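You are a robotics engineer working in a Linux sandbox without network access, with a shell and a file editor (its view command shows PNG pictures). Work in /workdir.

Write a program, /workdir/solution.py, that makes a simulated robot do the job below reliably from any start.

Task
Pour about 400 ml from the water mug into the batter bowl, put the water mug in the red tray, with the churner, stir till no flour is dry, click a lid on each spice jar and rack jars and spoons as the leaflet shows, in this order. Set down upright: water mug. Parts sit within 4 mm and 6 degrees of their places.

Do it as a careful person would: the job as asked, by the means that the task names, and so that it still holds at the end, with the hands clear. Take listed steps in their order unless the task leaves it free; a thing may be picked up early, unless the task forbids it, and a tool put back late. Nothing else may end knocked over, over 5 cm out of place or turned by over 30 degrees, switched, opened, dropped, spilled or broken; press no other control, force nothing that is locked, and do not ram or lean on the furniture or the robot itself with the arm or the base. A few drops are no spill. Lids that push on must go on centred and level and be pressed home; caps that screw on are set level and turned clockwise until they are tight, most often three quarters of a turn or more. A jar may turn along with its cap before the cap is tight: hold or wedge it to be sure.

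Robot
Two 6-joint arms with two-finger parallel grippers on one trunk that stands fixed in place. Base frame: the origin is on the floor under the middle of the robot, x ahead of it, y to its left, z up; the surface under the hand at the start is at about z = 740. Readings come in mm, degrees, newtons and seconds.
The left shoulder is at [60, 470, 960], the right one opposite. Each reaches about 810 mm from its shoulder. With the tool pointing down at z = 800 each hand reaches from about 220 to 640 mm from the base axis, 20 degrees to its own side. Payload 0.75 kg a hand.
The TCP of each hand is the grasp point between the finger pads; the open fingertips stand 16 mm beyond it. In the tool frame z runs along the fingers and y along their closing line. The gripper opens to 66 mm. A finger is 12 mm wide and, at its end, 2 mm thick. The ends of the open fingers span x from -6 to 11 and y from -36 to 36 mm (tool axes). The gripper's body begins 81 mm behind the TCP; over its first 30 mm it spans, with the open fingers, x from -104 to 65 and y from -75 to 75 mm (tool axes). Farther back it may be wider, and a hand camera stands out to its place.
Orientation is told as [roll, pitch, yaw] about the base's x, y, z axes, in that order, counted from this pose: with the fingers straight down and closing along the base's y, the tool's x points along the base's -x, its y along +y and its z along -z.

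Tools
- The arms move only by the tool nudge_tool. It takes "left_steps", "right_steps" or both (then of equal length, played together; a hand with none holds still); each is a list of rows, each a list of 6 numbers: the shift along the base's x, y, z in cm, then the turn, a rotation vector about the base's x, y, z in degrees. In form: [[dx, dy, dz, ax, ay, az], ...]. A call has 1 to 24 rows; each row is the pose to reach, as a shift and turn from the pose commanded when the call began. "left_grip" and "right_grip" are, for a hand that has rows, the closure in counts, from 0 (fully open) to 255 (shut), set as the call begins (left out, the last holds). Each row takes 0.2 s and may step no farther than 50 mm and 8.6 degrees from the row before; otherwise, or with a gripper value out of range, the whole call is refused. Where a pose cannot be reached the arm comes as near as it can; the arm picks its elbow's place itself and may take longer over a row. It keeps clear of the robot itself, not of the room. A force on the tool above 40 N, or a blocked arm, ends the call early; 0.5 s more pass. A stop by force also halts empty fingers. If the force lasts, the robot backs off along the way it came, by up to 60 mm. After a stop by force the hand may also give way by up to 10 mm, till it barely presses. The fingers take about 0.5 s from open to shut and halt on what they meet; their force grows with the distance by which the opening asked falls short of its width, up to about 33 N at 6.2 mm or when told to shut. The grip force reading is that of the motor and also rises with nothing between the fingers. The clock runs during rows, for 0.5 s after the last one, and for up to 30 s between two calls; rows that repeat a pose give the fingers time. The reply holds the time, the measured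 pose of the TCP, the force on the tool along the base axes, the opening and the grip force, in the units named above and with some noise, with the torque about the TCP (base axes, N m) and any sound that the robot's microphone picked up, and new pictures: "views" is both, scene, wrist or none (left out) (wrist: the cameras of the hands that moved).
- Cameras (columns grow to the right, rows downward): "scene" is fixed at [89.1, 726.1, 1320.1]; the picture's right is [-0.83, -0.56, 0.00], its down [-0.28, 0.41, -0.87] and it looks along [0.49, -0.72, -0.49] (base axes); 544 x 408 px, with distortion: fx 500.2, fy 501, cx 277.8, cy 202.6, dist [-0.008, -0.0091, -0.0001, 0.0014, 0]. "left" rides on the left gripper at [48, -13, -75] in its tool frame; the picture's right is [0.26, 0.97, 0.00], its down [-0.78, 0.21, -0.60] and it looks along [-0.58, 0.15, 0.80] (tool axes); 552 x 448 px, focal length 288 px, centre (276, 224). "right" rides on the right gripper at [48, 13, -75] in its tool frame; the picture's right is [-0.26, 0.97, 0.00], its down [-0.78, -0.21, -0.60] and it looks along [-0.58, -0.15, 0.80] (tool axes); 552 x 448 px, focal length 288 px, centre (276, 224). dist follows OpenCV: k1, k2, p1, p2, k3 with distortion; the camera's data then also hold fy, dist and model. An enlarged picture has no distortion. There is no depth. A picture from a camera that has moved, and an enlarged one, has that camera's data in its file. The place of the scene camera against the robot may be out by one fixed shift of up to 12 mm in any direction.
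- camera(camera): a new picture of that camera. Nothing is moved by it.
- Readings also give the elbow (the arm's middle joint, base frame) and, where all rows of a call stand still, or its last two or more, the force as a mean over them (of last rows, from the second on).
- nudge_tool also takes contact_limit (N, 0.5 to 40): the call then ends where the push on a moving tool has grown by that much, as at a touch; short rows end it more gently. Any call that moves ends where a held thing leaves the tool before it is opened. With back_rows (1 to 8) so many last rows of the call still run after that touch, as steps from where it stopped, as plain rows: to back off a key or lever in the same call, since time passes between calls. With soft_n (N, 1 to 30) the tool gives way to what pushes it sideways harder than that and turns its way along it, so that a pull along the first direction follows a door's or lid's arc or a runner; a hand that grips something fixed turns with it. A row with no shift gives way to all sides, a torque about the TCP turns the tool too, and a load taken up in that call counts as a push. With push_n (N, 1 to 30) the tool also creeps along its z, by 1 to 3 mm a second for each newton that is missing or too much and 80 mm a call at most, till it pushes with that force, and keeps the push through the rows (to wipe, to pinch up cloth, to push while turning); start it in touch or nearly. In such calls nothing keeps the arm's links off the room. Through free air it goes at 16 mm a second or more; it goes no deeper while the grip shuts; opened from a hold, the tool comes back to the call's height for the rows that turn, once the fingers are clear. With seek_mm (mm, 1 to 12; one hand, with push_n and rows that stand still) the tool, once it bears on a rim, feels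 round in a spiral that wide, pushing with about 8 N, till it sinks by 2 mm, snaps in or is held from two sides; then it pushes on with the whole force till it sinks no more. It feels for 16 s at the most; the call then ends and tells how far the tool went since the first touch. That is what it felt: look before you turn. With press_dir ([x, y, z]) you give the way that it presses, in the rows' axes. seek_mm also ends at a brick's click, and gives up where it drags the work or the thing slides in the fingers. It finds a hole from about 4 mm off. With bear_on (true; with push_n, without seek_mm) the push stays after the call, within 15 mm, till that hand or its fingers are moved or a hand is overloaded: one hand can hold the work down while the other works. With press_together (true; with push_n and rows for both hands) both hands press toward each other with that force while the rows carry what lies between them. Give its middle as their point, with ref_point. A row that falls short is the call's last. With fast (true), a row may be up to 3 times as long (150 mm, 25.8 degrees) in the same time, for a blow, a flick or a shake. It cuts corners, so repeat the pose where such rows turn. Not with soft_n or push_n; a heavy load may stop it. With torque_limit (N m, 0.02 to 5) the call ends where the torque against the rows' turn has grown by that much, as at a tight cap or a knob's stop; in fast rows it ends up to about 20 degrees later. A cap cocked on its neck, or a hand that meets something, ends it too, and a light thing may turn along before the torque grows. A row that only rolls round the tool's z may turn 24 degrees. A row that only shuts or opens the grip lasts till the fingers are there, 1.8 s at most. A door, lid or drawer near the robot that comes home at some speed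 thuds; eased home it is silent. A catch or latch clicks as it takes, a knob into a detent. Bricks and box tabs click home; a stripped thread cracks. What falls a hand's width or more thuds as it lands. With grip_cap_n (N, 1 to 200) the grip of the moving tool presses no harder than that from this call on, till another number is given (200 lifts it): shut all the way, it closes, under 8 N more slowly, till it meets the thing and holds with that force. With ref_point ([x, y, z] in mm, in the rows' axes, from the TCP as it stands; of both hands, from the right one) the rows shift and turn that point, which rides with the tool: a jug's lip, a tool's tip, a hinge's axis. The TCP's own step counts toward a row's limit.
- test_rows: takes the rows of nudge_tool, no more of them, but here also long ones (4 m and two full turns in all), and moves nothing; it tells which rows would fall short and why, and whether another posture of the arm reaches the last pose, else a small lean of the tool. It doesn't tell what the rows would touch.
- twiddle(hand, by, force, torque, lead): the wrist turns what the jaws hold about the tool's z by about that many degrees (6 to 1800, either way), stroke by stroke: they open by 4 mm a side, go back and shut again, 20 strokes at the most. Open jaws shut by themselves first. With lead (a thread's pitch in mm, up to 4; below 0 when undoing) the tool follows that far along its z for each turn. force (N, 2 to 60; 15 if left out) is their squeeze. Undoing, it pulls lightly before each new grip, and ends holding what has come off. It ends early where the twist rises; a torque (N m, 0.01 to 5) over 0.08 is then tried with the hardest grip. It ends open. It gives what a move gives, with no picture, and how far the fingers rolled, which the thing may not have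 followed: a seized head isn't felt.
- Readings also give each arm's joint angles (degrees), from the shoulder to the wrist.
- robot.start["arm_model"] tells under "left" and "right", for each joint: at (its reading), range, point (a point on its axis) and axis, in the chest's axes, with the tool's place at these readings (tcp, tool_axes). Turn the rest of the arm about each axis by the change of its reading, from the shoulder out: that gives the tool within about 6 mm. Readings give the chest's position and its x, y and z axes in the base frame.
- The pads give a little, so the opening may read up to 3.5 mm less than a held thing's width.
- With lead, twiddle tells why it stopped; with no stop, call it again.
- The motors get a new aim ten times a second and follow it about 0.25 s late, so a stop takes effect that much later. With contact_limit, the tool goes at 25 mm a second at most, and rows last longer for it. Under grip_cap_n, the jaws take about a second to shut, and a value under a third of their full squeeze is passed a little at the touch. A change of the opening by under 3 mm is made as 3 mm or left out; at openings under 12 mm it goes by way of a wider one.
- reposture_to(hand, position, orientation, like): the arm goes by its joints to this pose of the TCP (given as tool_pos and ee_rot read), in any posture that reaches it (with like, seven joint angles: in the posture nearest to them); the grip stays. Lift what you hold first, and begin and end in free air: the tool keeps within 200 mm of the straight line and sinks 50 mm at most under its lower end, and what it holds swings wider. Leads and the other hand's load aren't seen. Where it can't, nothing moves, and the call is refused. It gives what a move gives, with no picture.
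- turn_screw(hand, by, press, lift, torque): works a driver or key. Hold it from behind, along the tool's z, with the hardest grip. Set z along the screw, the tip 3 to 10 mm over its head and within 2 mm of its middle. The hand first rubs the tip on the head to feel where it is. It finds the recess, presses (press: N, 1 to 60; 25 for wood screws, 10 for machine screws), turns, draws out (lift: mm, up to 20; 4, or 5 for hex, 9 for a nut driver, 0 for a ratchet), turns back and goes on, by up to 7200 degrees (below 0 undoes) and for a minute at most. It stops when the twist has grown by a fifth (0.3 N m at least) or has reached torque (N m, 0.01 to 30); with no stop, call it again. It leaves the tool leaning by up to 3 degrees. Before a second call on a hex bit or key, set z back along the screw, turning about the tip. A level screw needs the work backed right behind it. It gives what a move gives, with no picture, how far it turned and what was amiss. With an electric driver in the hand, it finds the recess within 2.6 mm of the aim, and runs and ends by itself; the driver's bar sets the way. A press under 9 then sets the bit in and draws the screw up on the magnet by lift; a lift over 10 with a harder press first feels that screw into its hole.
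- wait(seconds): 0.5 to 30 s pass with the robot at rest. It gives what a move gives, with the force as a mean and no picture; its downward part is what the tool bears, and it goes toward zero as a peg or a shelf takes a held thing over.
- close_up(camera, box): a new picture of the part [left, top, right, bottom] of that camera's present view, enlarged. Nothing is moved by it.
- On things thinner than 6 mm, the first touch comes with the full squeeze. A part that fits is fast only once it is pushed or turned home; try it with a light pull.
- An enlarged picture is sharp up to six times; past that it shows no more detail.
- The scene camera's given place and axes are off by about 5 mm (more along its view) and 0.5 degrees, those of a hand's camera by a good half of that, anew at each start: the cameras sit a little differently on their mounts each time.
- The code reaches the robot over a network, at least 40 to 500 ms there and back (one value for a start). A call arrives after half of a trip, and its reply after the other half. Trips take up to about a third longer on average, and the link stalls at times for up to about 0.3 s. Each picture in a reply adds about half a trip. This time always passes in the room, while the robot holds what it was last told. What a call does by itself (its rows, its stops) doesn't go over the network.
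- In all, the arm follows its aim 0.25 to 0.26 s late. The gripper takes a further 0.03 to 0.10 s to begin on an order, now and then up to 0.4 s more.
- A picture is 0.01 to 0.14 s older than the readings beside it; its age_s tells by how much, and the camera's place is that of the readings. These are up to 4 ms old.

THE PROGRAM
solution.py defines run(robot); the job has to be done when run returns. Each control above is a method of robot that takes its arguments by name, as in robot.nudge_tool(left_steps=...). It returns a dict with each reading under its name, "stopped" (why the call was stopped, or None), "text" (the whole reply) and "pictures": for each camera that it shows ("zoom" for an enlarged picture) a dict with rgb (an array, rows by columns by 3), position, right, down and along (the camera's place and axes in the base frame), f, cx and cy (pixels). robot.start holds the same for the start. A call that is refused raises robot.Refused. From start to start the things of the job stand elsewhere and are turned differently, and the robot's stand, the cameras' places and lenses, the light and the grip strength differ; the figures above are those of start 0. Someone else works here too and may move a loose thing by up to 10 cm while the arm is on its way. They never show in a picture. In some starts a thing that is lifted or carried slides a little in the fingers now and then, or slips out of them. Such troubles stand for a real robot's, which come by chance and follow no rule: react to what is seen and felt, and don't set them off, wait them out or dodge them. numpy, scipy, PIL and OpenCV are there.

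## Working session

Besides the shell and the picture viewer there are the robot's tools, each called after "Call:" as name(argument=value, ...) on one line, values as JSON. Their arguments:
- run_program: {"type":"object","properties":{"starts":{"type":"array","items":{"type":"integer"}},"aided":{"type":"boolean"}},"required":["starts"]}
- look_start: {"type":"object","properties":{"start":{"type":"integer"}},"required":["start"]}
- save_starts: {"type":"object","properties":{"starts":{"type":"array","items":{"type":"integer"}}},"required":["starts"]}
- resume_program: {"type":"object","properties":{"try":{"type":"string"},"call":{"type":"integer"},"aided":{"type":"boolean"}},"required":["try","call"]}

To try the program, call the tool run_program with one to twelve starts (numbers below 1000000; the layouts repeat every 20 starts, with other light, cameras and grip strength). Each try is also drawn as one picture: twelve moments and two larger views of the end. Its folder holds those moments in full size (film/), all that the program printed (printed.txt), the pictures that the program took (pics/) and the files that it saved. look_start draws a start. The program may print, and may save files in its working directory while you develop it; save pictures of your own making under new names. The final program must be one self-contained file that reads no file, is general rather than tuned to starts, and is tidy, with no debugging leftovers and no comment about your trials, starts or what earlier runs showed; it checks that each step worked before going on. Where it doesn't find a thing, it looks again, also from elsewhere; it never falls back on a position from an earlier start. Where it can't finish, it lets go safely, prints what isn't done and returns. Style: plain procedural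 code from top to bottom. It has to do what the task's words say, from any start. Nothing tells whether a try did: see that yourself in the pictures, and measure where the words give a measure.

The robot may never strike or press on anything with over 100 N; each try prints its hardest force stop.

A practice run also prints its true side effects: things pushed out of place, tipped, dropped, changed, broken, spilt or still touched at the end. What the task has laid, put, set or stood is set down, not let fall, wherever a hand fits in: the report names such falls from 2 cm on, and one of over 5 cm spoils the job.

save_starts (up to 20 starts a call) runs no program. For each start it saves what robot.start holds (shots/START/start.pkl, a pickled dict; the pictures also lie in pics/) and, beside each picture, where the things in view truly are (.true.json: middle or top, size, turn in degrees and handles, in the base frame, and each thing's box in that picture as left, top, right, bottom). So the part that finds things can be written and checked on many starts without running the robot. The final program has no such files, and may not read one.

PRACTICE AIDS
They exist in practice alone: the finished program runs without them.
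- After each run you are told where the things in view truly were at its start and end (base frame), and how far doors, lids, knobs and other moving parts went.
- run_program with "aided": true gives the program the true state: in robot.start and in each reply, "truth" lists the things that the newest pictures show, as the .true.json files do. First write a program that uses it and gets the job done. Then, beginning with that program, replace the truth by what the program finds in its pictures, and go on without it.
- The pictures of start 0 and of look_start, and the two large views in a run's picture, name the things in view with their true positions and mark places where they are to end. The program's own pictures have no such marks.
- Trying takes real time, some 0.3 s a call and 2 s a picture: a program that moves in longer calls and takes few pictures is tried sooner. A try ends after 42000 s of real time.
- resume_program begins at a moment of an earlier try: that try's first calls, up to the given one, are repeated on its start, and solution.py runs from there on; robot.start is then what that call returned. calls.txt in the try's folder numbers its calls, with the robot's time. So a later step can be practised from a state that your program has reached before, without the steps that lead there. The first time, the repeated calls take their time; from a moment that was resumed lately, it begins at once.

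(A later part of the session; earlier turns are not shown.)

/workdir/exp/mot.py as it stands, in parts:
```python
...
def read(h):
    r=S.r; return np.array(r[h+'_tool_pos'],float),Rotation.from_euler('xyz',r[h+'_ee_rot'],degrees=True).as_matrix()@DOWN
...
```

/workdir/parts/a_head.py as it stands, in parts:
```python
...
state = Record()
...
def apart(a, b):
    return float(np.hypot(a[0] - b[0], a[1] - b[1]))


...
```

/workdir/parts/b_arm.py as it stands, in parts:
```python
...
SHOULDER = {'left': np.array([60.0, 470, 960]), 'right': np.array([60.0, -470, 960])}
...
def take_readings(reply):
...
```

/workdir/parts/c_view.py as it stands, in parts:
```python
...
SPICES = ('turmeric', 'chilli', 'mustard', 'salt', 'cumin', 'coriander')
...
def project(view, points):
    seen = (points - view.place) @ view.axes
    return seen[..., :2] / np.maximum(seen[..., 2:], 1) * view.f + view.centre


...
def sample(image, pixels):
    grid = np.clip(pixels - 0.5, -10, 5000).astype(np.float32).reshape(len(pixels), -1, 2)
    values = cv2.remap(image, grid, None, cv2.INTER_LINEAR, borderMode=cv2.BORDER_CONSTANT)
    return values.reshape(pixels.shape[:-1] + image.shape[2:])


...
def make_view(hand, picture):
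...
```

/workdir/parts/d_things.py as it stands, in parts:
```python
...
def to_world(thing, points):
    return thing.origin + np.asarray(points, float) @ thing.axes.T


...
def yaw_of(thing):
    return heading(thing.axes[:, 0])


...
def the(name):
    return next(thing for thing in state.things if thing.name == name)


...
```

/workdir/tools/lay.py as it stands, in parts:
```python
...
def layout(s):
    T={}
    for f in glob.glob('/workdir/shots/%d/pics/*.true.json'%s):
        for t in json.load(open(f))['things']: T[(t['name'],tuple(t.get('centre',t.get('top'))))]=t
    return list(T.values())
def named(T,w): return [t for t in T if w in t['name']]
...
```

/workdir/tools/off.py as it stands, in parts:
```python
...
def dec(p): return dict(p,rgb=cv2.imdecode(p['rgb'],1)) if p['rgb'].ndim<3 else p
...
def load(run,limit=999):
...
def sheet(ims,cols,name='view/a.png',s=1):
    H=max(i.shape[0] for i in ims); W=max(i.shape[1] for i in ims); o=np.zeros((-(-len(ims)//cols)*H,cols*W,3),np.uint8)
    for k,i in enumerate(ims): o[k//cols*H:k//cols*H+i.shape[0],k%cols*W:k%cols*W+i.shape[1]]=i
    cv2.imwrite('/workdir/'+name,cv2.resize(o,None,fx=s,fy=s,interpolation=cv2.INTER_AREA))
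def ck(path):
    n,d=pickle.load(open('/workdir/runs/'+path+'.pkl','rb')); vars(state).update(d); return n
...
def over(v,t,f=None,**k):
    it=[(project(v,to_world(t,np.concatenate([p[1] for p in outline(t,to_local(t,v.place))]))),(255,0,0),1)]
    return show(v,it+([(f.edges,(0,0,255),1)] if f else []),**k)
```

```bash
cd /workdir; for f in exp/e8.py exp/e9.py exp/mugx.py exp/e12.py exp/e13.py exp/e14.py /tmp/b.py tools/off.py tools/replay.py tools/lay.py tools/mont.py; do echo "#### $f"; cat $f; done
```

```text
#### exp/e8.py
def cap_test(h, lid, jar, tilt, off):
    arm = state.arms[h]
    pick_round(h, lid, tilt)
    cost, point, axes = best_stance(h, lid, jar.origin + 47 * UP, tilt, 30, 48, [jar])
    p, _ = carry_pose(h, jar.origin + 47 * UP, axes)
    travel(h, joints_for(h, p - 95 * axes[:, 2] - 22 * axes[:, 0], axes))
    was = jar.origin; D('jar look', look(h, jar), jar.origin - was)
    def rel(): o, a = held_pose(h); return np.r_[(o - jar.origin), np.degrees(a[:2, 2])]
    for z in (80, 63):
        slide(h, *carry_pose(h, jar.origin + z * UP + off, axes))
    settle(h, *carry_pose(h, jar.origin + 63 * UP + off, axes), .6, 2, offset=arm.grasp.origin)
    D('hover', rel(), arm.force)
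    for z in (59, 56, 53, 50, 47, 44):
        follow(h, [joints_for(h, *carry_pose(h, jar.origin + z * UP + off, axes))]); D(z, rel(), arm.force)
        if rel()[2] > z + 2.5: break
    rest = arm.aim_q
    for f in (8, 16, 24, 30):
        r = bear(h, -f * UP, rest); D('press', f, rel(), arm.force, arm.gap)
        if 'click' in r['text']: break
    bear(h, 0 * UP, rest); D('released', rel(), arm.force)
    let_go(h, 60); jar.lid = lid
    slide(h, tool_pose(h)[0] - HOVER * axes[:, 2], axes)
    v = take_view(h); f = sight(v, jar, (5, 5, 5, 0, 0, 0), (20, 10, 5, 3)); D('after', f.match, f.origin - jar.origin)
    snap('cap_' + jar.name, h, jar.origin + 50 * UP, 60)
@guarded
def run(robot):
    restore(robot, '010_start1/ck_survey'); h = 'right'
    lids = sorted(things_of('lid'), key=lambda t: apart(t.origin, SHOULDER[h]))
    for lid, name, tilt, off in zip(lids, ('salt', 'mustard', 'turmeric', 'cumin'), (0, 0, 0, 15), ((0, 0, 0), (0, 1.5, 0), (0, 3, 0), (0, 0, 0))):
        cap_test(h, lid, the(name), tilt, np.array(off))
    D(truth('jar')); checkpoint('capped')
#### exp/e9.py
def rack_test(h, jar, tilt, off):
    arm = state.arms[h]; rack = the('rack'); jar.origin = at(jar.origin, 0)
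    pick_round(h, jar, tilt)
    def hole(z): return to_world(rack, np.r_[HOLES[jar.name], z]) + off
    cost, point, axes = best_stance(h, jar, hole(10), tilt, 30, 56, []); D('stance', cost)
    p, _ = carry_pose(h, hole(50), axes)
    travel(h, joints_for(h, p - 50 * axes[:, 2], axes))
    was = rack.origin; D('rack look', look(h, rack), rack.origin - was)
    def rel(): o, a = held_pose(h); return np.r_[(o - hole(0) + off), np.degrees(a[:2, 2])]
    for z in (45, 33):
        slide(h, *carry_pose(h, hole(z), axes))
    settle(h, *carry_pose(h, hole(33), axes), .7, 2, offset=arm.grasp.origin)
    D('hover', rel(), arm.force)
    for z in (28, 24, 20, 16, 12, 9, 6, 3, 0):
        follow(h, [joints_for(h, *carry_pose(h, hole(z), axes))]); D(z, rel(), arm.force)
        if rel()[2] > z + 3.5: break
    let_go(h, 56); jar.known = True
    slide(h, tool_pose(h)[0] - HOVER * axes[:, 2], axes)
    v = take_view(h); f = sight(v, jar, (5, 5, 5, 0, 0, 0), (20, 10, 5, 3)); D('after', f.match, f.origin - hole(0) + off)
    snap('rack_' + jar.name, h, jar.origin + 50 * UP, 80); D(truth(jar.name, h), hole(0) - off)
@guarded
def run(robot):
    restore(robot, '011_start1/ck_capped'); h = 'right'; rack = the('rack'); arm = state.arms[h]
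    rack_test(h, the('turmeric'), 48, np.zeros(3))
    rack_test(h, the('mustard'), 18, np.array([0, 2., 0]))
    axes = tool_axes(yaw_of(rack) + 90, 25); p = to_world(rack, (-23, -28, 21)) - 9 * axes[:, 2]
    set_gap(h, 36); travel(h, joints_for(h, p - 70 * axes[:, 2], axes)); slide(h, p - 25 * axes[:, 2], axes); slide(h, p, axes); settle(h, p, axes)
    D('gap', set_gap(h, 0), arm.force, truth('rack'))
    spin = rot_z(5); mid = to_world(rack, (159, 72, 0))
    slide(h, mid + spin @ (p - mid), spin @ axes, .3); D(tool_pose(h)[0] - (mid + spin @ (p - mid)), arm.force, truth('rack'), mid + spin @ (rack.origin - mid))
    set_gap(h, 36); slide(h, tool_pose(h)[0] - 80 * axes[:, 2], spin @ axes); D(truth('rack'))
    checkpoint('racked')
#### exp/mugx.py
def true_thing(name, cams=('scene','left')):
    for cam in cams:
        r = state.robot.camera(camera=cam)
        for t in r.get('truth', []):
            if name in t['name']: return t
def eye_pose(h, target, dist, az, tilt):
    axes = tool_axes(az, tilt); return joints_for(h, target - axes @ [48 - dist * .31, 0, -75 + dist * .95], axes)
def zoom(h, view, point, size):
    u = project(view, point); w = size * view.f / ((point - view.place) @ view.axes[:, 2])
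    box = [max(u[0] - w, 0), max(u[1] - w, 0), min(u[0] + w, 552), min(u[1] + w, 448)]
    return make_view(h, state.robot.close_up(camera=h, box=[int(b) for b in box])['pictures']['zoom'])
def lip(th):
    s = np.interp(th, [30, 60], [30, 50]); t = np.radians(max(th, 1))
    return s - 92, 92 + min((s + 6) / np.tan(t), 129 * np.cos(t))
def pinch(psi, side, phi, depth=6):
    h = 'left'; m = the('mug'); G = rot_z(psi + 180)
    axes = G @ tool_axes(90 * side, phi); p = m.origin + G @ [-39, -side * (16 * np.sin(np.radians(phi)) - 5), 129 - depth]
    D('pinch', joints_for(h, p, axes), way_clearance(h, [(p - 50 * axes[:, 2], axes), (p, axes)], 30, [m]))
    set_gap(h, 30); travel(h, joints_for(h, p + 50 * UP, axes)); slide(h, p, axes, .6); settle(h, p, axes)
    D('gap', set_gap(h, 0), state.reply['left_gripper_force'], tool_pose(h)[0] - p)
    take_up(h, m); state.G = Record(origin=state.arms[h].grasp.origin, axes=tool_pose(h)[1].T @ G)
    for z in (15, 35):
        slide(h, p + z * UP, axes, .4); t = true_thing('water mug'); tp, ta = tool_pose(h)
        D(z, 'tool', tp - p, turn_vector(ta @ axes.T), state.arms[h].gap, 'mug', t['tilt'], t['yaw'], t['foot_top_z'], t['centre'])
    return p, axes
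def tool_for(o, G):
    A = G @ state.G.axes.T; return o - A @ state.G.origin, A
def pour_q(delta, th):
    x, z = lip(th); G = rot_z(delta) @ rot_y(th); o = at(the('bowl').origin + x * direction(delta), z) - G @ [42, 0, 129]
    return joints_for('left', *tool_for(o, G), state.arms['left'].q)
#### exp/e12.py
def lip(th):
    x = np.interp(th, [0, 25, 35, 45, 55, 65, 80], [-50, 0, 12, 17, 5, -20, -30]); t = np.radians(max(th, 1))
    return x, max(90 + min((x + 98) / np.tan(t), 129 * np.cos(t)), 118)
def pour_path(delta, ths):
    q = state.arms['left'].q; out = []
    for th in ths:
        x, z = lip(th); G = rot_z(delta) @ rot_y(th); o = at(the('bowl').origin + x * direction(delta), z) - G @ [42, 0, 129]
        q = joints_for('left', *tool_for(o, G), q); out.append(q)
    return out
def finish():
    h = 'left'; m = the('mug'); arm = state.arms[h]; b = the('bowl')
    tr = the('tray'); G = rot_z(azimuth_to(h, tr.origin) - 90)
    swing(h, joints_for(h, *tool_for(at(tr.origin, 100), G)), .5)
    for z in (30, 12, 8, 4, 0, -3):
        slide(h, *tool_for(at(tr.origin, z), G), .4); t = true_thing('water mug'); D(z, held_pose(h)[0] - tr.origin, t['tilt'], t['foot_top_z'], arm.force)
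    let_go(h, 30); m.known = True; m.origin = at(m.origin, 3); m.axes = rot_z(yaw_of(m))
    slide(h, tool_pose(h)[0] + 50 * UP, tool_pose(h)[1]); set_gap(h, 66); az = azimuth_to(h, m.origin)
    for sw, tilt in ((0, -10), (0, 5)):
        travel(h, eye_pose(h, m.origin + 120 * UP, 170, az + sw, tilt)); look(h, m); zoom(h, take_view(h), m.origin + 100 * UP, 55)
    for sw, tilt in ((0, 0), (0, 25)):
        travel(h, eye_pose(h, b.origin + 50 * UP, 260, azimuth_to(h, b.origin) + sw, tilt)); zoom(h, take_view(h), b.origin + 50 * UP, 110)
    checkpoint('poured')
@guarded
def run(robot):
    restore(robot, '014_start1/ck_held'); h = 'left'; arm = state.arms[h]; b = the('bowl'); b.origin = b.origin + [2.5, 0, 0]
    p, axes = tool_pose(h); slide(h, p + 80 * UP, axes, .5)
    delta = azimuth_to(h, b.origin) - 85
    swing(h, pour_path(delta, [0])[0], .4)
    follow(h, pour_path(delta, np.arange(2, 23, 2)))
    follow(h, pour_path(delta, np.linspace(23, 60, 23))); snap('p60', 'scene', b.origin + 100 * UP, 170)
    follow(h, pour_path(delta, np.linspace(61, 76, 16))); 
    for k in range(3):
        state.robot.wait(seconds=1.5); snap('p76_%d' % k, 'scene', b.origin + 100 * UP, 170)
    t = true_thing('water mug'); tp, ta = tool_pose(h); G = ta @ state.G.axes
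    D('est', np.degrees(np.arccos(G[2, 2])), 'true', t['tilt'], t['foot_top_z'], arm.gap); take_view(h)
    follow(h, pour_path(delta, np.linspace(74, 0, 23)))
    finish()
#### exp/e13.py
@guarded
def run(robot):
    restore(robot, '015_start1/ck_poured'); h = 'left'; arm = state.arms[h]; b = the('bowl'); c = the('churner')
    axes = tool_axes(yaw_of(c) + 180); set_gap(h, 40)
    travel(h, joints_for(h, to_world(c, (-30, 0, 130)), axes)); D('look', look(h, c), c.origin, yaw_of(c)); zoom(h, take_view(h), to_world(c, (-70, 0, 15)), 70)
    axes = tool_axes(yaw_of(c) + 180); p = to_world(c, (-66, 0, 19.5))
    slide(h, p + 30 * UP, axes); slide(h, p, axes); settle(h, p, axes)
    D('gap', set_gap(h, 0)); take_up(h, c); slide(h, p + 40 * UP, axes); t = true_thing('churner'); D(t); take_view(h)
    checkpoint('churner')
    az = azimuth_to(h, b.origin); A = tool_axes(az, 90)
    def head(pt): return joints_for(h, pt - A @ to_world(arm.grasp, (114, 0, SHAFT_HEIGHT)), A, arm.q)
    swing(h, raised(h, arm.q, 270)); swing(h, head(at(b.origin, 110)), .7); D(true_thing('churner')); snap('s0', 'scene', b.origin + 100 * UP, 200)
    follow(h, [head(at(b.origin, z)) for z in np.linspace(105, 14, 12)]); D(true_thing('churner'), arm.force)
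    state.arms['right'].gap = set_gap('right', 66); r = 'right'
    swing(r, eye_pose(r, b.origin + 45 * UP, 330, 70, 18)); zoom(r, take_view(r), b.origin + 45 * UP, 100)
    follow(h, [head(at(b.origin + rr * direction(0), 14)) for rr in (10, 20, 30)])
    for k in range(8):
        for _ in range(3): follow(h, [head(at(b.origin + 30 * direction(a), 14)) for a in np.linspace(0, 720, 23)[1:]])
        t = true_thing('churner'); D(k, t and (t['tilt'], t['foot_top_z'], t['centre']), arm.gap); zoom(r, take_view(r), b.origin + 45 * UP, 100)
    snap('s1', 'scene', b.origin + 100 * UP, 200)
    checkpoint('stirred')
#### exp/e14.py
@guarded
def run(robot):
    restore(robot, '016_start1/ck_stirred'); h = 'left'; arm = state.arms[h]; b = the('bowl'); c = the('churner'); r = 'right'
    az = azimuth_to(h, b.origin); A = tool_axes(az, 90); b.origin = at((592, 58), 0)
    def head(pt): return joints_for(h, pt - A @ to_world(arm.grasp, (122, 0, SHAFT_HEIGHT)), A, arm.q)
    for rr, z in ((40, 28), (45, 28), (49, 30), (52, 32), (55, 34), (58, 34)):
        follow(h, [head(at(b.origin + rr * direction(0), z))] * 2)
        follow(h, [head(at(b.origin + rr * direction(a), z)) for a in np.linspace(0, 720, 47)[1:]])
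        t = true_thing('churner'); tb = true_thing('bowl'); D(rr, t and (t['tilt'], t['foot_top_z'], t['centre']), tb and tb['centre'], arm.gap); zoom(r, take_view(r), b.origin + 45 * UP, 100)
    follow(h, [head(at(b.origin, 40))] * 2); follow(h, [head(at(b.origin, z)) for z in (60, 80, 100)]); state.robot.wait(seconds=2)
    zoom(r, take_view(r), b.origin + 45 * UP, 100); snap('s1', 'scene', b.origin + 80 * UP, 150)
    swing(h, raised(h, arm.q, 300)); axes = tool_axes(92.85 + 180); p = at((452, 36), 19.5)
    swing(h, joints_for(h, p + 150 * UP, axes), .7); slide(h, p + 20 * UP, axes); slide(h, p, axes); D(true_thing('churner')); let_go(h, 40); slide(h, p + 120 * UP, axes)
    snap('s2', 'scene', at((520, 100), 30), 200); D(true_thing('churner'))
    checkpoint('laid')
#### /tmp/b.py
exec(open('/workdir/tools/off.py').read())
def bowl_fit(view, origin, reach=14):
    shifts = np.stack(np.meshgrid(*[np.arange(-reach, reach + 0.1, 1.0)] * 2, [0]), -1).reshape(-1, 1, 3)
    outs = np.array([direction(a) for a in range(0, 360, 3)])
    px = [project(view, origin + shifts + r * outs + 79 * UP) for r in (91.3, 93.3, 95, 97)]
    free = sample(view.free, px[1]) > .99
    c = [sample(view.rgb, p) for p in px]
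    score = ((np.minimum(length(c[0] - c[1]), 14) - np.minimum(length(c[2] - c[3]), 14)) * free).sum(1) / (free.sum(1) + 20)
    return shifts[score.argmax(), 0], score.max(), free.mean()
C={n:[] for n in SPICES}
for s in (1,2,3,4,5,8,9,13):
    T,V,d=pickle.load(open('/workdir/runs/009_start%d/cal.pkl'%s,'rb')); vars(state).update(d)
    for n in SPICES:
        j=the(n)
        for v in V:
            e=v.place-j.origin
            if .3<unit(e)[2]<.8 and length(e)<520:
                P=j.origin+np.array([21*direction(heading(e)+a)+z*UP for a in (-60,-30,0,30,60) for z in (32,38)]); u=project(v,P)
                if sample(v.free,u).min()>.99 and (P[0]-v.place)@v.axes[:,2]>50: C[n].append(np.median(sample(v.colour,u),0))
    b=the('bowl'); tb=[t for t in T if 'bowl' in t['name']][0]['centre']; tr=[t for t in T if 'rack' in t['name']][0]['centre']; g=the('rack').origin-tr
    R=[(bowl_fit(v,b.origin),v) for v in V if unit(v.place-b.origin)[2]>.7]
    print(s,'want',(tb+g-b.origin)[:2].round(0),[(f[0][:2].tolist(),round(float(f[1]),1)) for f,v in R if f[2]>.6], 'off:',[round(float(bowl_fit(v,b.origin+[35,20,0])[1]),1) for f,v in R if f[2]>.6])
for n in SPICES: a=np.array(C[n]); print(n,len(a),np.median(a,0),np.percentile(a,80,0)-np.percentile(a,20,0))
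for run,c,first in (('014_start1','014_start1/ck_held',51),('015_start1','015_start1/ck_poured',84),('016_start1','016_start1/ck_stirred',141)):
    ck(c); st,log=pickle.load(open('/workdir/runs/%s/log.pkl'%run,'rb')); b=the('bowl'); out=[]
    for n,k,r in log:
        if 'left_tool_pos' in r: take_readings(r)
        if n=='close_up' and k['camera']!='scene':
            v=make_view(k['camera'],dec(r['pictures']['zoom'])); f=bowl_fit(v,at((585,60),0))
            if f[2]>.5: out.append((f[0][:2].tolist(),round(float(f[1]),1)))
    print(run,out[:5])
#### tools/off.py
# offline helpers: exec this, then load(run)
import pickle,json,sys,glob,time
for _f in sorted(glob.glob('/workdir/parts/[a-c]_*.py'))+sorted(glob.glob('/workdir/parts/d_*.py')): exec(compile(open(_f).read(),_f,'exec'))
np.set_printoptions(precision=2, suppress=True, linewidth=200)
def dec(p): return dict(p,rgb=cv2.imdecode(p['rgb'],1)) if p['rgb'].ndim<3 else p
class Fake:
    def __init__(s,st): s.start=st
    def reposture_to(s,**k): return s.start
def load(run,limit=999):
    st,log=pickle.load(open(f'/workdir/runs/{run}/log.pkl','rb')); start_arms(Fake(st)); state.views=[]; state.things=[]; state.table_colour={}
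    truth={}
    for t in st.get('truth',[]): truth[(t['name'],tuple(t.get('centre',t.get('top'))))]=t
    for n,k,r in log:
        if 'left_tool_pos' in r: take_readings(r)
        for t in r.get('truth',[]): truth[(t['name'],tuple(t.get('centre',t.get('top'))))]=t
        if n=='camera' and k['camera']!='scene' and len(state.views)<limit: state.views.append(make_view(k['camera'],dec(r['pictures'][k['camera']])))
    state.log=log
    return list(truth.values())
def show(v,items=(),up=1,mask=False):
    im=np.clip(v.rgb,0,255); im=255*(im/255)**.8
    if mask: im=im+(1-v.free)[...,None]*[0,0,90]
    im=cv2.resize(np.clip(im,0,255).astype(np.uint8)[...,::-1],None,fx=up,fy=up,interpolation=cv2.INTER_CUBIC)
    for u,col,r in items:
        for x in u:
            if np.abs(x).max()<5000: cv2.circle(im,(int((x[0]*up-.5)*8),int((x[1]*up-.5)*8)),int(r*8),col,-1,cv2.LINE_AA,3)
    return im
def sheet(ims,cols,name='view/a.png',s=1):
    H=max(i.shape[0] for i in ims); W=max(i.shape[1] for i in ims); o=np.zeros((-(-len(ims)//cols)*H,cols*W,3),np.uint8)
    for k,i in enumerate(ims): o[k//cols*H:k//cols*H+i.shape[0],k%cols*W:k%cols*W+i.shape[1]]=i
    cv2.imwrite('/workdir/'+name,cv2.resize(o,None,fx=s,fy=s,interpolation=cv2.INTER_AREA))
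def ck(path):
    n,d=pickle.load(open('/workdir/runs/'+path+'.pkl','rb')); vars(state).update(d); return n
def logviews(run,calls=None,first=0):
    st,log=pickle.load(open(f'/workdir/runs/{run}/log.pkl','rb')); V={}
    for i,(n,k,r) in enumerate(log):
        if 'left_tool_pos' in r: take_readings(r)
        if calls is None or first+i+1 in calls:
            for h,p in (r.get('pictures') or {}).items():
                if h in SIDE: V[first+i+1]=make_view(h,dec(p))
    return V
def over(v,t,f=None,**k):
    it=[(project(v,to_world(t,np.concatenate([p[1] for p in outline(t,to_local(t,v.place))]))),(255,0,0),1)]
    return show(v,it+([(f.edges,(0,0,255),1)] if f else []),**k)
#### tools/replay.py
# replay(run, src=None, stop=None): runs a try's solution.py (or src) on its logged replies; returns the module namespace
import pickle,sys,os,cv2,numpy as np
class End(BaseException): pass
def replay(run,src=None,stop=None,quiet=True):
    st,log=pickle.load(open(f'/workdir/runs/{run}/log.pkl','rb')); os.makedirs('/tmp/replay',exist_ok=True); os.chdir('/tmp/replay')
    G={'__name__':'sol'}; src=src or f'/workdir/runs/{run}/solution.py'; exec(compile(open(src).read(),src,'exec'),G)
    if quiet: G['DBG']=open('/tmp/replay/dbg.txt','w',buffering=1)
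    G['dump']=lambda:None
    class R:
        start=st; Refused=type('Refused',(Exception,),{}); i=0
        def __getattr__(s,name):
            def g(**k):
                G['last_args']=k
                if s.i>=len(log) or (stop and G['state'].robot.n>=stop) or log[s.i][0]!=name: raise End()
                r=dict(log[s.i][2]); s.i+=1
                if r.get('pictures'): r['pictures']={c:dict(p,rgb=cv2.imdecode(p['rgb'],1)) for c,p in r['pictures'].items()}
                return r
            return g
    try: G['run'](R())
    except End as e:
        tb=e.__traceback__; G['frames']={}
        while tb: G['frames'][tb.tb_frame.f_code.co_name]=tb.tb_frame.f_locals; tb=tb.tb_next
    os.chdir('/workdir'); return G
#### tools/lay.py
exec(open('/workdir/tools/off.py').read())
def layout(s):
    T={}
    for f in glob.glob('/workdir/shots/%d/pics/*.true.json'%s):
        for t in json.load(open(f))['things']: T[(t['name'],tuple(t.get('centre',t.get('top'))))]=t
    return list(T.values())
def named(T,w): return [t for t in T if w in t['name']]
state.arms={h:Record(errors=np.zeros(17),gap=30,load=None) for h in SIDE}
#### tools/mont.py
import sys,cv2,numpy as np
# usage: mont.py out cols file[:r]...
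out,cols=sys.argv[1],int(sys.argv[2]); ims=[]
gam=1.0; sc=1.0
for f in sys.argv[3:]:
    if f.startswith('g='): gam=float(f[2:]); continue
    if f.startswith('s='): sc=float(f[2:]); continue
    im=cv2.imread(f.split(':')[0])
    if f.endswith(':r'): im=im[::-1,::-1]
    im=(255*(im/255.)**gam).astype(np.uint8)
    if sc!=1: im=cv2.resize(im,None,fx=sc,fy=sc,interpolation=cv2.INTER_AREA)
    ims.append(im)
H=max(i.shape[0] for i in ims); W=max(i.shape[1] for i in ims)
rows=(len(ims)+cols-1)//cols
o=np.zeros((rows*H,cols*W,3),np.uint8)
for k,i in enumerate(ims): o[k//cols*H:k//cols*H+i.shape[0],k%cols*W:k%cols*W+i.shape[1]]=i
cv2.imwrite(out,o)
```

View /workdir/start0/pics/000_scene.png

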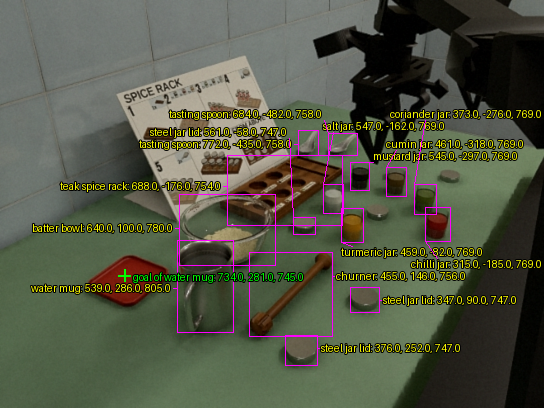

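```bash
cd /workdir; cat > /tmp/l.py <<'E'
exec(open('/workdir/tools/lay.py').read())
def rr(t): c=np.array(t['centre'][:2]); return '%d/%d'%(apart(c,SHOULDER['left']),apart(c,SHOULDER['right']))
for s in range(20):
    T=layout(s); rk=named(T,'rack')[0]
    sp=named(T,'spoon')
    print(s,'rack',[int(x) for x in rk['centre'][:2]],int(rk['yaw']),'| sp',[(int(t['centre'][0]),int(t['centre'][1]),int(t['yaw']),int(apart(t['centre'],SHOULDER['right']))) for t in sp],'| jars',' '.join(rr(t) for n in SPICES for t in named(T,n)),'| lids',' '.join(rr(t) for t in named(T,'lid')))
print(named(layout(0),'spoon'))
E
python /tmp/l.py; python - <<'E'
import json
d=json.load(open('/workdir/shots/0/pics/000_scene.true.json')); print({k:v for k,v in d.items() if k!='things'})
E
```

```text
0 rack [688, -176] -92 | sp [(772, -435, -78, 712), (684, -482, -104, 624)] | jars 681/556 702/382 907/514 797/576 884/428 809/368 | lids 383/788 727/648 476/629
1 rack [629, -243] -91 | sp [(423, -582, 151, 379), (570, -505, -96, 511)] | jars 836/478 490/560 906/474 824/391 1157/602 766/301 | lids 573/498 686/556 766/527
2 rack [703, -225] -88 | sp [(385, -357, -171, 344), (599, -542, -91, 543)] | jars 591/558 448/685 703/378 896/541 1232/683 537/803 | lids 733/620 814/590 987/497
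3 rack [632, -89] -88 | sp [(695, -349, -98, 646), (605, -343, -109, 559)] | jars 718/584 555/727 625/597 520/573 781/544 386/716 | lids 552/638 737/347 451/552
4 rack [637, -169] -94 | sp [(651, -429, -92, 592), (573, -434, -84, 514)] | jars 866/464 828/392 915/390 764/541 1031/307 678/510 | lids 595/580 695/323 468/590
5 rack [643, -245] -95 | sp [(691, -562, -100, 637), (501, -629, -134, 468)] | jars 1188/552 800/282 1076/543 809/525 712/482 938/453 | lids 586/469 842/360 784/452
6 rack [669, -143] -90 | sp [(742, -396, -70, 686), (640, -406, -96, 583)] | jars 801/294 456/650 986/497 780/559 639/434 612/707 | lids 904/506 585/532 651/585
7 rack [620, -179] -90 | sp [(651, -507, -16, 592), (481, -516, -145, 423)] | jars 892/451 673/545 969/465 1025/557 553/484 496/570 | lids 642/424 771/512 723/353
8 rack [642, -174] -91 | sp [(593, -433, 147, 534), (489, -489, 95, 429)] | jars 772/481 404/705 1197/704 476/594 743/370 686/505 | lids 736/577 598/489 578/436
9 rack [634, -180] -88 | sp [(739, -470, -132, 679), (588, -436, -77, 529)] | jars 761/286 686/626 1007/307 829/505 865/433 547/530 | lids 693/490 739/568 885/333
10 rack [616, -234] -88 | sp [(690, -557, -150, 635), (538, -491, 133, 478)] | jars 699/478 705/571 657/341 820/496 927/435 465/577 | lids 773/440 612/460 777/329 916/351
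11 rack [630, -90] -90 | sp [(725, -436, -13, 665), (585, -331, -87, 543)] | jars 683/571 545/716 965/621 617/494 1022/452 514/632 | lids 321/799 604/601 686/417
12 rack [649, -130] -91 | sp [(684, -397, 54, 628), (576, -367, 100, 526)] | jars 962/315 580/483 834/475 433/634 555/611 706/583 | lids 361/746 698/482 771/421
13 rack [651, -163] -88 | sp [(707, -430, -90, 648), (436, -493, 33, 376)] | jars 860/270 705/603 983/268 647/564 965/421 792/354 | lids 509/538 763/517 617/497
14 rack [625, -192] -89 | sp [(708, -482, 111, 648), (590, -447, -88, 530)] | jars 777/451 552/698 903/441 667/340 1054/426 650/622 | lids 701/530 612/447 618/559
15 rack [608, -70] -92 | sp [(748, -425, -154, 689), (569, -342, -77, 524)] | jars 850/244 574/500 1024/453 995/604 683/508 530/603 | lids 280/908 755/450 444/664
16 rack [638, -289] -97 | sp [(653, -544, -101, 597), (546, -571, -55, 496)] | jars 653/362 741/550 945/455 792/499 999/248 790/376 | lids 866/437 1014/438 645/430
17 rack [615, -174] -92 | sp [(720, -441, -4, 660), (334, -156, 86, 416)] | jars 1075/394 466/638 992/366 680/497 1071/694 673/601 | lids 511/862 671/345 808/475
18 rack [643, -186] -86 | sp [(692, -431, -103, 633), (603, -452, -84, 543)] | jars 681/406 537/550 1013/454 734/520 1068/418 819/465 | lids 662/577 525/490 928/464
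19 rack [694, -181] -84 | sp [(511, -536, -85, 455), (621, -473, -85, 561)] | jars 838/312 664/425 1014/292 843/573 932/511 414/714 | lids 547/520 703/554 701/468
[{'name': 'tasting spoon', 'centre': [772.0, -435.0, 758.0], 'size': [117.0, 45.0, 35.0], 'yaw': -78.0, 'tilt': 1, 'foot_top_z': [739.0, 776.0]}, {'name': 'tasting spoon', 'centre': [684.0, -482.0, 758.0], 'size': [117.0, 45.0, 35.0], 'yaw': -104.0, 'tilt': 1, 'foot_top_z': [739.0, 776.0]}]
{'time_s': 0.0}
```

```bash
cd /workdir; ls runs | tr '\n' ' '; ls runs/006_start0 | tr '\n' ' '; ls runs/011_start1; cat runs/011_start1/dbg.txt | head -70
```

```text
002_start1 003_start0 004_start0 005_start0 005_start12 005_start6 006_start0 007_start0 008_start0 008_start7 009_start1 009_start13 009_start2 009_start3 009_start4 009_start5 009_start8 009_start9 010_start0 010_start1 011_start1 012_start1 013_start1 014_start1 015_start1 016_start1 017_start1 bowl.png bowl_full.png calls.txt churner.png churner_full.png churner_head.png churner_head_full.png film film.png jar_side.png jar_side_full.png jar_top.png jar_top_full.png lid.png lid_full.png lid_side.png lid_side_full.png log.pkl mug_side.png mug_side_full.png mug_top.png mug_top_full.png pics printed.txt rack.png rack_full.png slots.png slots_full.png solution.py spoon.png spoon_full.png spoon_side.png spoon_side_full.png tray.png tray_full.png calls.txt
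cap_cumin.png
cap_mustard.png
cap_salt.png
cap_turmeric.png
ck_capped.pkl
dbg.txt
film
film.png
log.pkl
pics
printed.txt
solution.py
[52] TEXT right joints allow a turn about the tool's z of: [180.0, -170.0]
[53] TEXT right joints allow a turn about the tool's z of: [210.0, -130.0]
[54] TEXT right joints allow a turn about the tool's z of: [210.0, -130.0]
[54] look lid 2 True [ 0.18 -0.43  0.  ]
[55] TEXT right joints allow a turn about the tool's z of: [220.0, -130.0]
[56] TEXT right joints allow a turn about the tool's z of: [220.0, -130.0]
[56] look lid 2 True [-0.08  0.56  0.  ]
[57] TEXT right joints allow a turn about the tool's z of: [220.0, -130.0]
[57] at [0.43 0.14 0.22] F [ 0.2 -0.1  2.4]
[58] TEXT right joints allow a turn about the tool's z of: [220.0, -130.0]
[58] gap 46.90 33.00 [-0.04  0.04 -0.61]
[59] TEXT right joints allow a turn about the tool's z of: [220.0, -130.0]
[60] TEXT right joints allow a turn about the tool's z of: [220.0, -130.0]
[60] in hand 0.83 0.60 [-0.29 -0.26  0.23] 46.90
[61] TEXT right joints allow a turn about the tool's z of: [210.0, -130.0]
[62] TEXT right joints allow a turn about the tool's z of: [170.0, -170.0]
[63] TEXT right joints allow a turn about the tool's z of: [170.0, -170.0]
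[63] jar look True [-0.04 -0.06  0.  ]
[64] TEXT right joints allow a turn about the tool's z of: [170.0, -170.0]
[65] TEXT right joints allow a turn about the tool's z of: [170.0, -170.0]
[65] hover [-0.48  0.11 62.71 -0.03 -0.04] [ 0.1 -0.4  2.7]
[66] TEXT right joints allow a turn about the tool's z of: [170.0, -170.0]
[66] 59 [-0.11  0.33 59.05 -0.09 -0.07] [0.  0.3 2.3]
[67] TEXT right joints allow a turn about the tool's z of: [170.0, -170.0]
[67] 56 [ 0.17  0.47 56.29 -0.13 -0.1 ] [0.4 0.3 2.3]
[68] TEXT right joints allow a turn about the tool's z of: [170.0, -170.0]
[68] 53 [-0.16  0.24 53.78 -0.17 -0.12] [1.3 0.8 2.2]
[69] TEXT right joints allow a turn about the tool's z of: [170.0, -170.0]
[69] 50 [-0.29  0.22 49.48 -0.04 -0.06] [-0.2  0.4  2.4]
[70] TEXT right joints allow a turn about the tool's z of: [170.0, -170.0]
[70] 47 [-0.12  0.24 47.27 -0.1  -0.05] [ 0.5 -0.4  5.7]
[71] TEXT right joints allow a turn about the tool's z of: [170.0, -170.0]
[71] 44 [ 0.81  0.59 46.97 -0.32 -0.17] [-2.  -1.7 12.2]
[72] TEXT right joints allow a turn about the tool's z of: [170.0, -170.0] / heard: snap
[72] press 8 [ 0.75 -0.   45.8  -0.36 -0.19] [ 0.51  0.16 18.51] 46.90
[73] TEXT right joints allow a turn about the tool's z of: [170.0, -170.0]
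[73] press 16 [ 0.98  0.1  45.75 -0.45 -0.24] [-1.39 -0.38 23.27] 46.90
[74] TEXT right joints allow a turn about the tool's z of: [170.0, -170.0]
[74] press 24 [ 0.46  0.07 43.53 -0.27 -0.05] [ 0.59  0.95 23.27] 46.90
[75] TEXT right joints allow a turn about the tool's z of: [170.0, -170.0]
[75] press 30 [-1.14 -0.69 38.99  0.27  0.1 ] [ 2.13  2.05 20.55] 46.50
[76] TEXT right joints allow a turn about the tool's z of: [170.0, -170.0]
[76] released [-2.46 -1.19 39.08  0.65  0.34] [-1.6  -0.73 -0.65]
[77] TEXT right joints allow a turn about the tool's z of: [170.0, -170.0]
[78] TEXT right joints allow a turn about the tool's z of: [170.0, -170.0]
[79] TEXT right joints allow a turn about the tool's z of: [170.0, -170.0]
[79] after 1.00 [-1.38 -0.24 -2.26]
[82] TEXT right joints allow a turn about the tool's z of: [170.0, -170.0]
[83] TEXT right joints allow a turn about the tool's z of: [170.0, -170.0]
[84] TEXT right joints allow a turn about the tool's z of: [170.0, -170.0]
[84] look lid 1 True [ 0.36 -0.07  0.  ]
[85] TEXT right joints allow a turn about the tool's z of: [170.0, -170.0]
[86] TEXT right joints allow a turn about the tool's z of: [170.0, -170.0]
[86] look lid 1 True [-0.04  0.02  0.  ]
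[87] TEXT right joints allow a turn about the tool's z of: [170.0, -170.0]
[88] TEXT right joints allow a turn about the tool's z of: [170.0, -170.0]
[89] TEXT right joints allow a turn about the tool's z of: [170.0, -170.0]
[89] at [ 0.5  -0.13  0.15] F [-0.2 -0.4  1.8]
[90] TEXT right joints allow a turn about the tool's z of: [170.0, -170.0]
[90] gap 46.90 33.30 [ 0.24  0.24 -0.06]
[91] TEXT right joints allow a turn about the tool's z of: [170.0, -170.0]
[92] TEXT right joints allow a turn about the tool's z of: [170.0, -170.0]
[92] in hand 0.95 0.63 [0.25 0.74 0.33] 46.90
[93] TEXT right joints allow a turn about the tool's z of: [170.0, -170.0]
[94] TEXT right joints allow a turn about the tool's z of: [170.0, -170.0]
[94] jar look True [-1.31  0.3   0.  ]
[95] TEXT right joints allow a turn about the tool's z of: [170.0, -170.0]
[96] TEXT right joints allow a turn about the tool's z of: [170.0, -170.0]
[96] hover [-0.05  1.67 64.4  -0.04  0.05] [1.8 0.6 2.2]
[97] TEXT right joints allow a turn about the tool's z of: [170.0, -170.0]
```

```bash
cd /workdir; python tools/mont.py view/a.png 3 g=0.75 s=0.8 runs/006_start0/{rack,slots,spoon,spoon_side,jar_side,lid_side}.png; python -c "
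import cv2; print(cv2.imread('/workdir/view/a.png').shape)"; grep -v TEXT runs/011_start1/dbg.txt | tail -42 | cut -c1-200
```

```text
(716, 1326, 3)
[104] press 16 [ 0.9   0.99 45.62 -0.31  0.24] [ 1.77 -0.27 20.07] 46.90
[105] press 24 [ 0.94  0.79 44.73 -0.38  0.12] [ 3.18  0.64 23.36] 46.90
[106] press 30 [-0.36  0.37 40.76  0.05  0.26] [ 3.36  0.78 22.53] 46.90
[107] released [-1.55  0.33 41.14  0.35  0.45] [-0.85 -0.68  2.06]
[110] after 1.00 [-0.2   0.4  -1.11]
[115] look lid 5 True [-0.09 -0.18  0.  ]
[117] look lid 5 True [0.11 0.02 0.  ]
[118] at [-0.24 -0.17  0.01] F [-0.1 -0.8  2.2]
[119] gap 46.90 33.20 [-0.34 -0.28 -0.73]
[121] in hand 0.95 0.63 [ 0.03 -0.01 -0.21] 46.90
[123] jar look True [ 0.47 -0.11  0.  ]
[129] hover [-0.31  3.48 62.4   0.11 -0.08] [-7.  -3.2  1.1]
[130] 59 [ 1.04  4.08 60.96 -0.24 -0.26] [1.2 0.1 2.1]
[131] 56 [ 0.59  2.04 57.31 -0.49  0.13] [2.  0.9 7.3]
[132] 53 [ 1.26  2.82 57.02 -0.63 -0.15] [ 0.1 -1.2  9.5]
[133] press 8 [-1.78  2.11 47.91  0.32 -0.04] [ 0.04 -0.7   5.46] 46.90
[134] press 16 [-2.27  1.87 46.58  0.45  0.03] [-0.19 -0.65 12.43] 46.90
[135] press 24 [-2.33  1.82 46.21  0.41  0.  ] [ 0.76  0.01 19.75] 46.90
[136] press 30 [-2.08  1.92 45.14  0.36 -0.02] [ 1.88  0.21 20.93] 46.90
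[137] released [-2.8   1.8  45.61  0.63  0.11] [-2.9  -1.66 -0.11]
[140] after 1.00 [-2.25  1.84 -1.82]
[145] look lid 6 True [-0.44 -0.14  0.  ]
[147] look lid 6 True [ 0.4  -0.01  0.  ]
[153] at [1.52 1.75 1.29] F [ 2.9  5.6 -4.2]
[154] gap 46.90 33.30 [1.07 1.17 1.35]
[156] in hand 0.89 0.63 [ 0.51 -0.91 -0.8 ] 46.90
[159] jar look True [-1.26  0.47  0.  ]
[165] hover [ 0.25  0.5  62.66  0.53 -0.31] [ 5.5  0.2 -2.9]
[166] 59 [ 0.38 -0.82 58.07  0.62  0.01] [-4.9  0.6  1.8]
[167] 56 [ 1.66 -0.94 58.23  0.28  0.04] [ 1.  -0.6  1.9]
[168] 53 [-1.62 -0.33 50.27  0.83 -0.11] [-8.2  0.8  1.1]
[169] 50 [ 0.77  0.43 50.38  0.51 -0.32] [-10.3   0.5   1.3]
[170] 47 [-0.64  0.22 46.53  0.64 -0.2 ] [-9.5  0.7  0.7]
[171] 44 [ 0.55 -1.02 47.17  0.34  0.01] [-7.4  0.9  3.7]
[172] press 8 [ 1.38 -1.18 46.62  0.12 -0.18] [-6.44  0.62  9.91] 46.90
[173] press 16 [ 1.41 -0.93 46.48  0.13 -0.08] [-4.03  0.63 17.22] 46.90
[174] press 24 [ 1.52 -1.16 45.52  0.06 -0.16] [-6.46  0.75 21.77] 46.90
[175] press 30 [-0.09 -1.12 41.82  0.49 -0.19] [ 4.57 -0.25 22.52] 46.90
[176] released [-0.26 -1.01 42.37  0.63 -0.17] [-6.21  0.43  0.56]
[179] after 0.93 [ 1.49 -0.26 -0.95]
[182] [('turmeric', [483.0, -249.0, 769.0], 85.0, 0, [740.0, 798.0]), ('chilli j', [295.0, 39.0, 769.0], 12.0, 0, [740.0, 798.0]), ('salt jar', [400.0, -281.0, 769.0], 47.0, 0, [740.0, 798.0]), ('cumi
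[182] checkpoint capped
```

View /workdir/view/a.png

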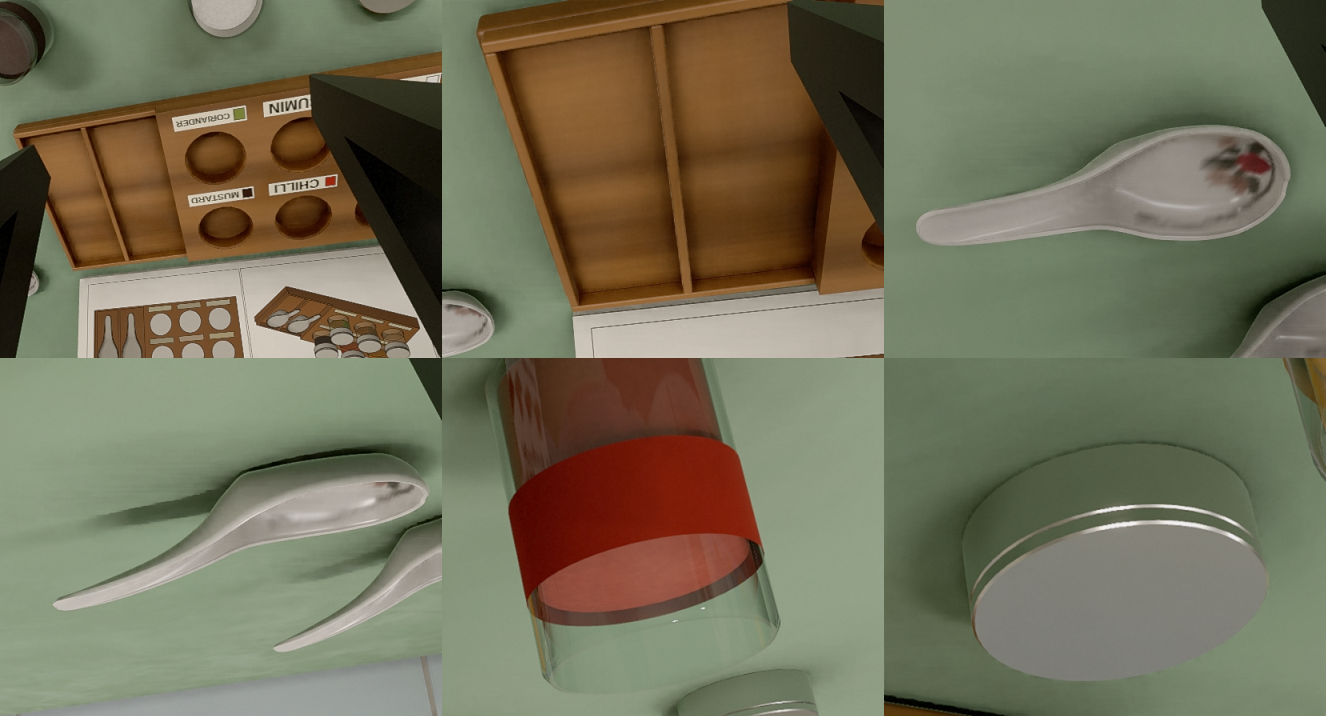

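```bash
cd /workdir; grep -a "snap" runs/011_start1/dbg.txt | cut -c1-20,60-; cat > /tmp/c.py <<'E'
exec(open('/workdir/tools/off.py').read())
ims=[]
ck('016_start1/ck_churner'); c=the('churner'); print(c.origin,yaw_of(c))
st,log=pickle.load(open('/workdir/runs/016_start1/log.pkl','rb')); k0=0
state.arms['left'].load=None
for i,(n,k,r) in enumerate(log[:20]):
    if 'left_tool_pos' in r: take_readings(r)
    for h,p in (r.get('pictures') or {}).items():
        if h in ('left','zoom'):
            v=make_view('left',dec(p)); ims.append(cv2.resize(over(v,c),(552,448))); print(i,n,h)
T,V,d=pickle.load(open('/workdir/runs/009_start3/cal.pkl','rb')); vars(state).update(d); c=the('churner')
for v in V:
    u=project(v,to_world(c,[(-114,0,15),(114,0,15)]))
    if sample(v.free,u).min()>.99 and len(ims)<6: ims.append(over(v,c))
sheet(ims[:6],3,s=.85)
E
python /tmp/c.py
```

```text
[72] TEXT right join[170.0, -170.0] / heard: snap
[103] TEXT right joi [170.0, -170.0] / heard: snap
[136] TEXT right joi [170.0, -170.0] / heard: snap
[174] TEXT right joi [170.0, -170.0] / heard: snap
[449.12 101.54 740.  ] 92.8483700983402
3 nudge_tool left
4 nudge_tool left
5 close_up zoom
16 nudge_tool left
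```

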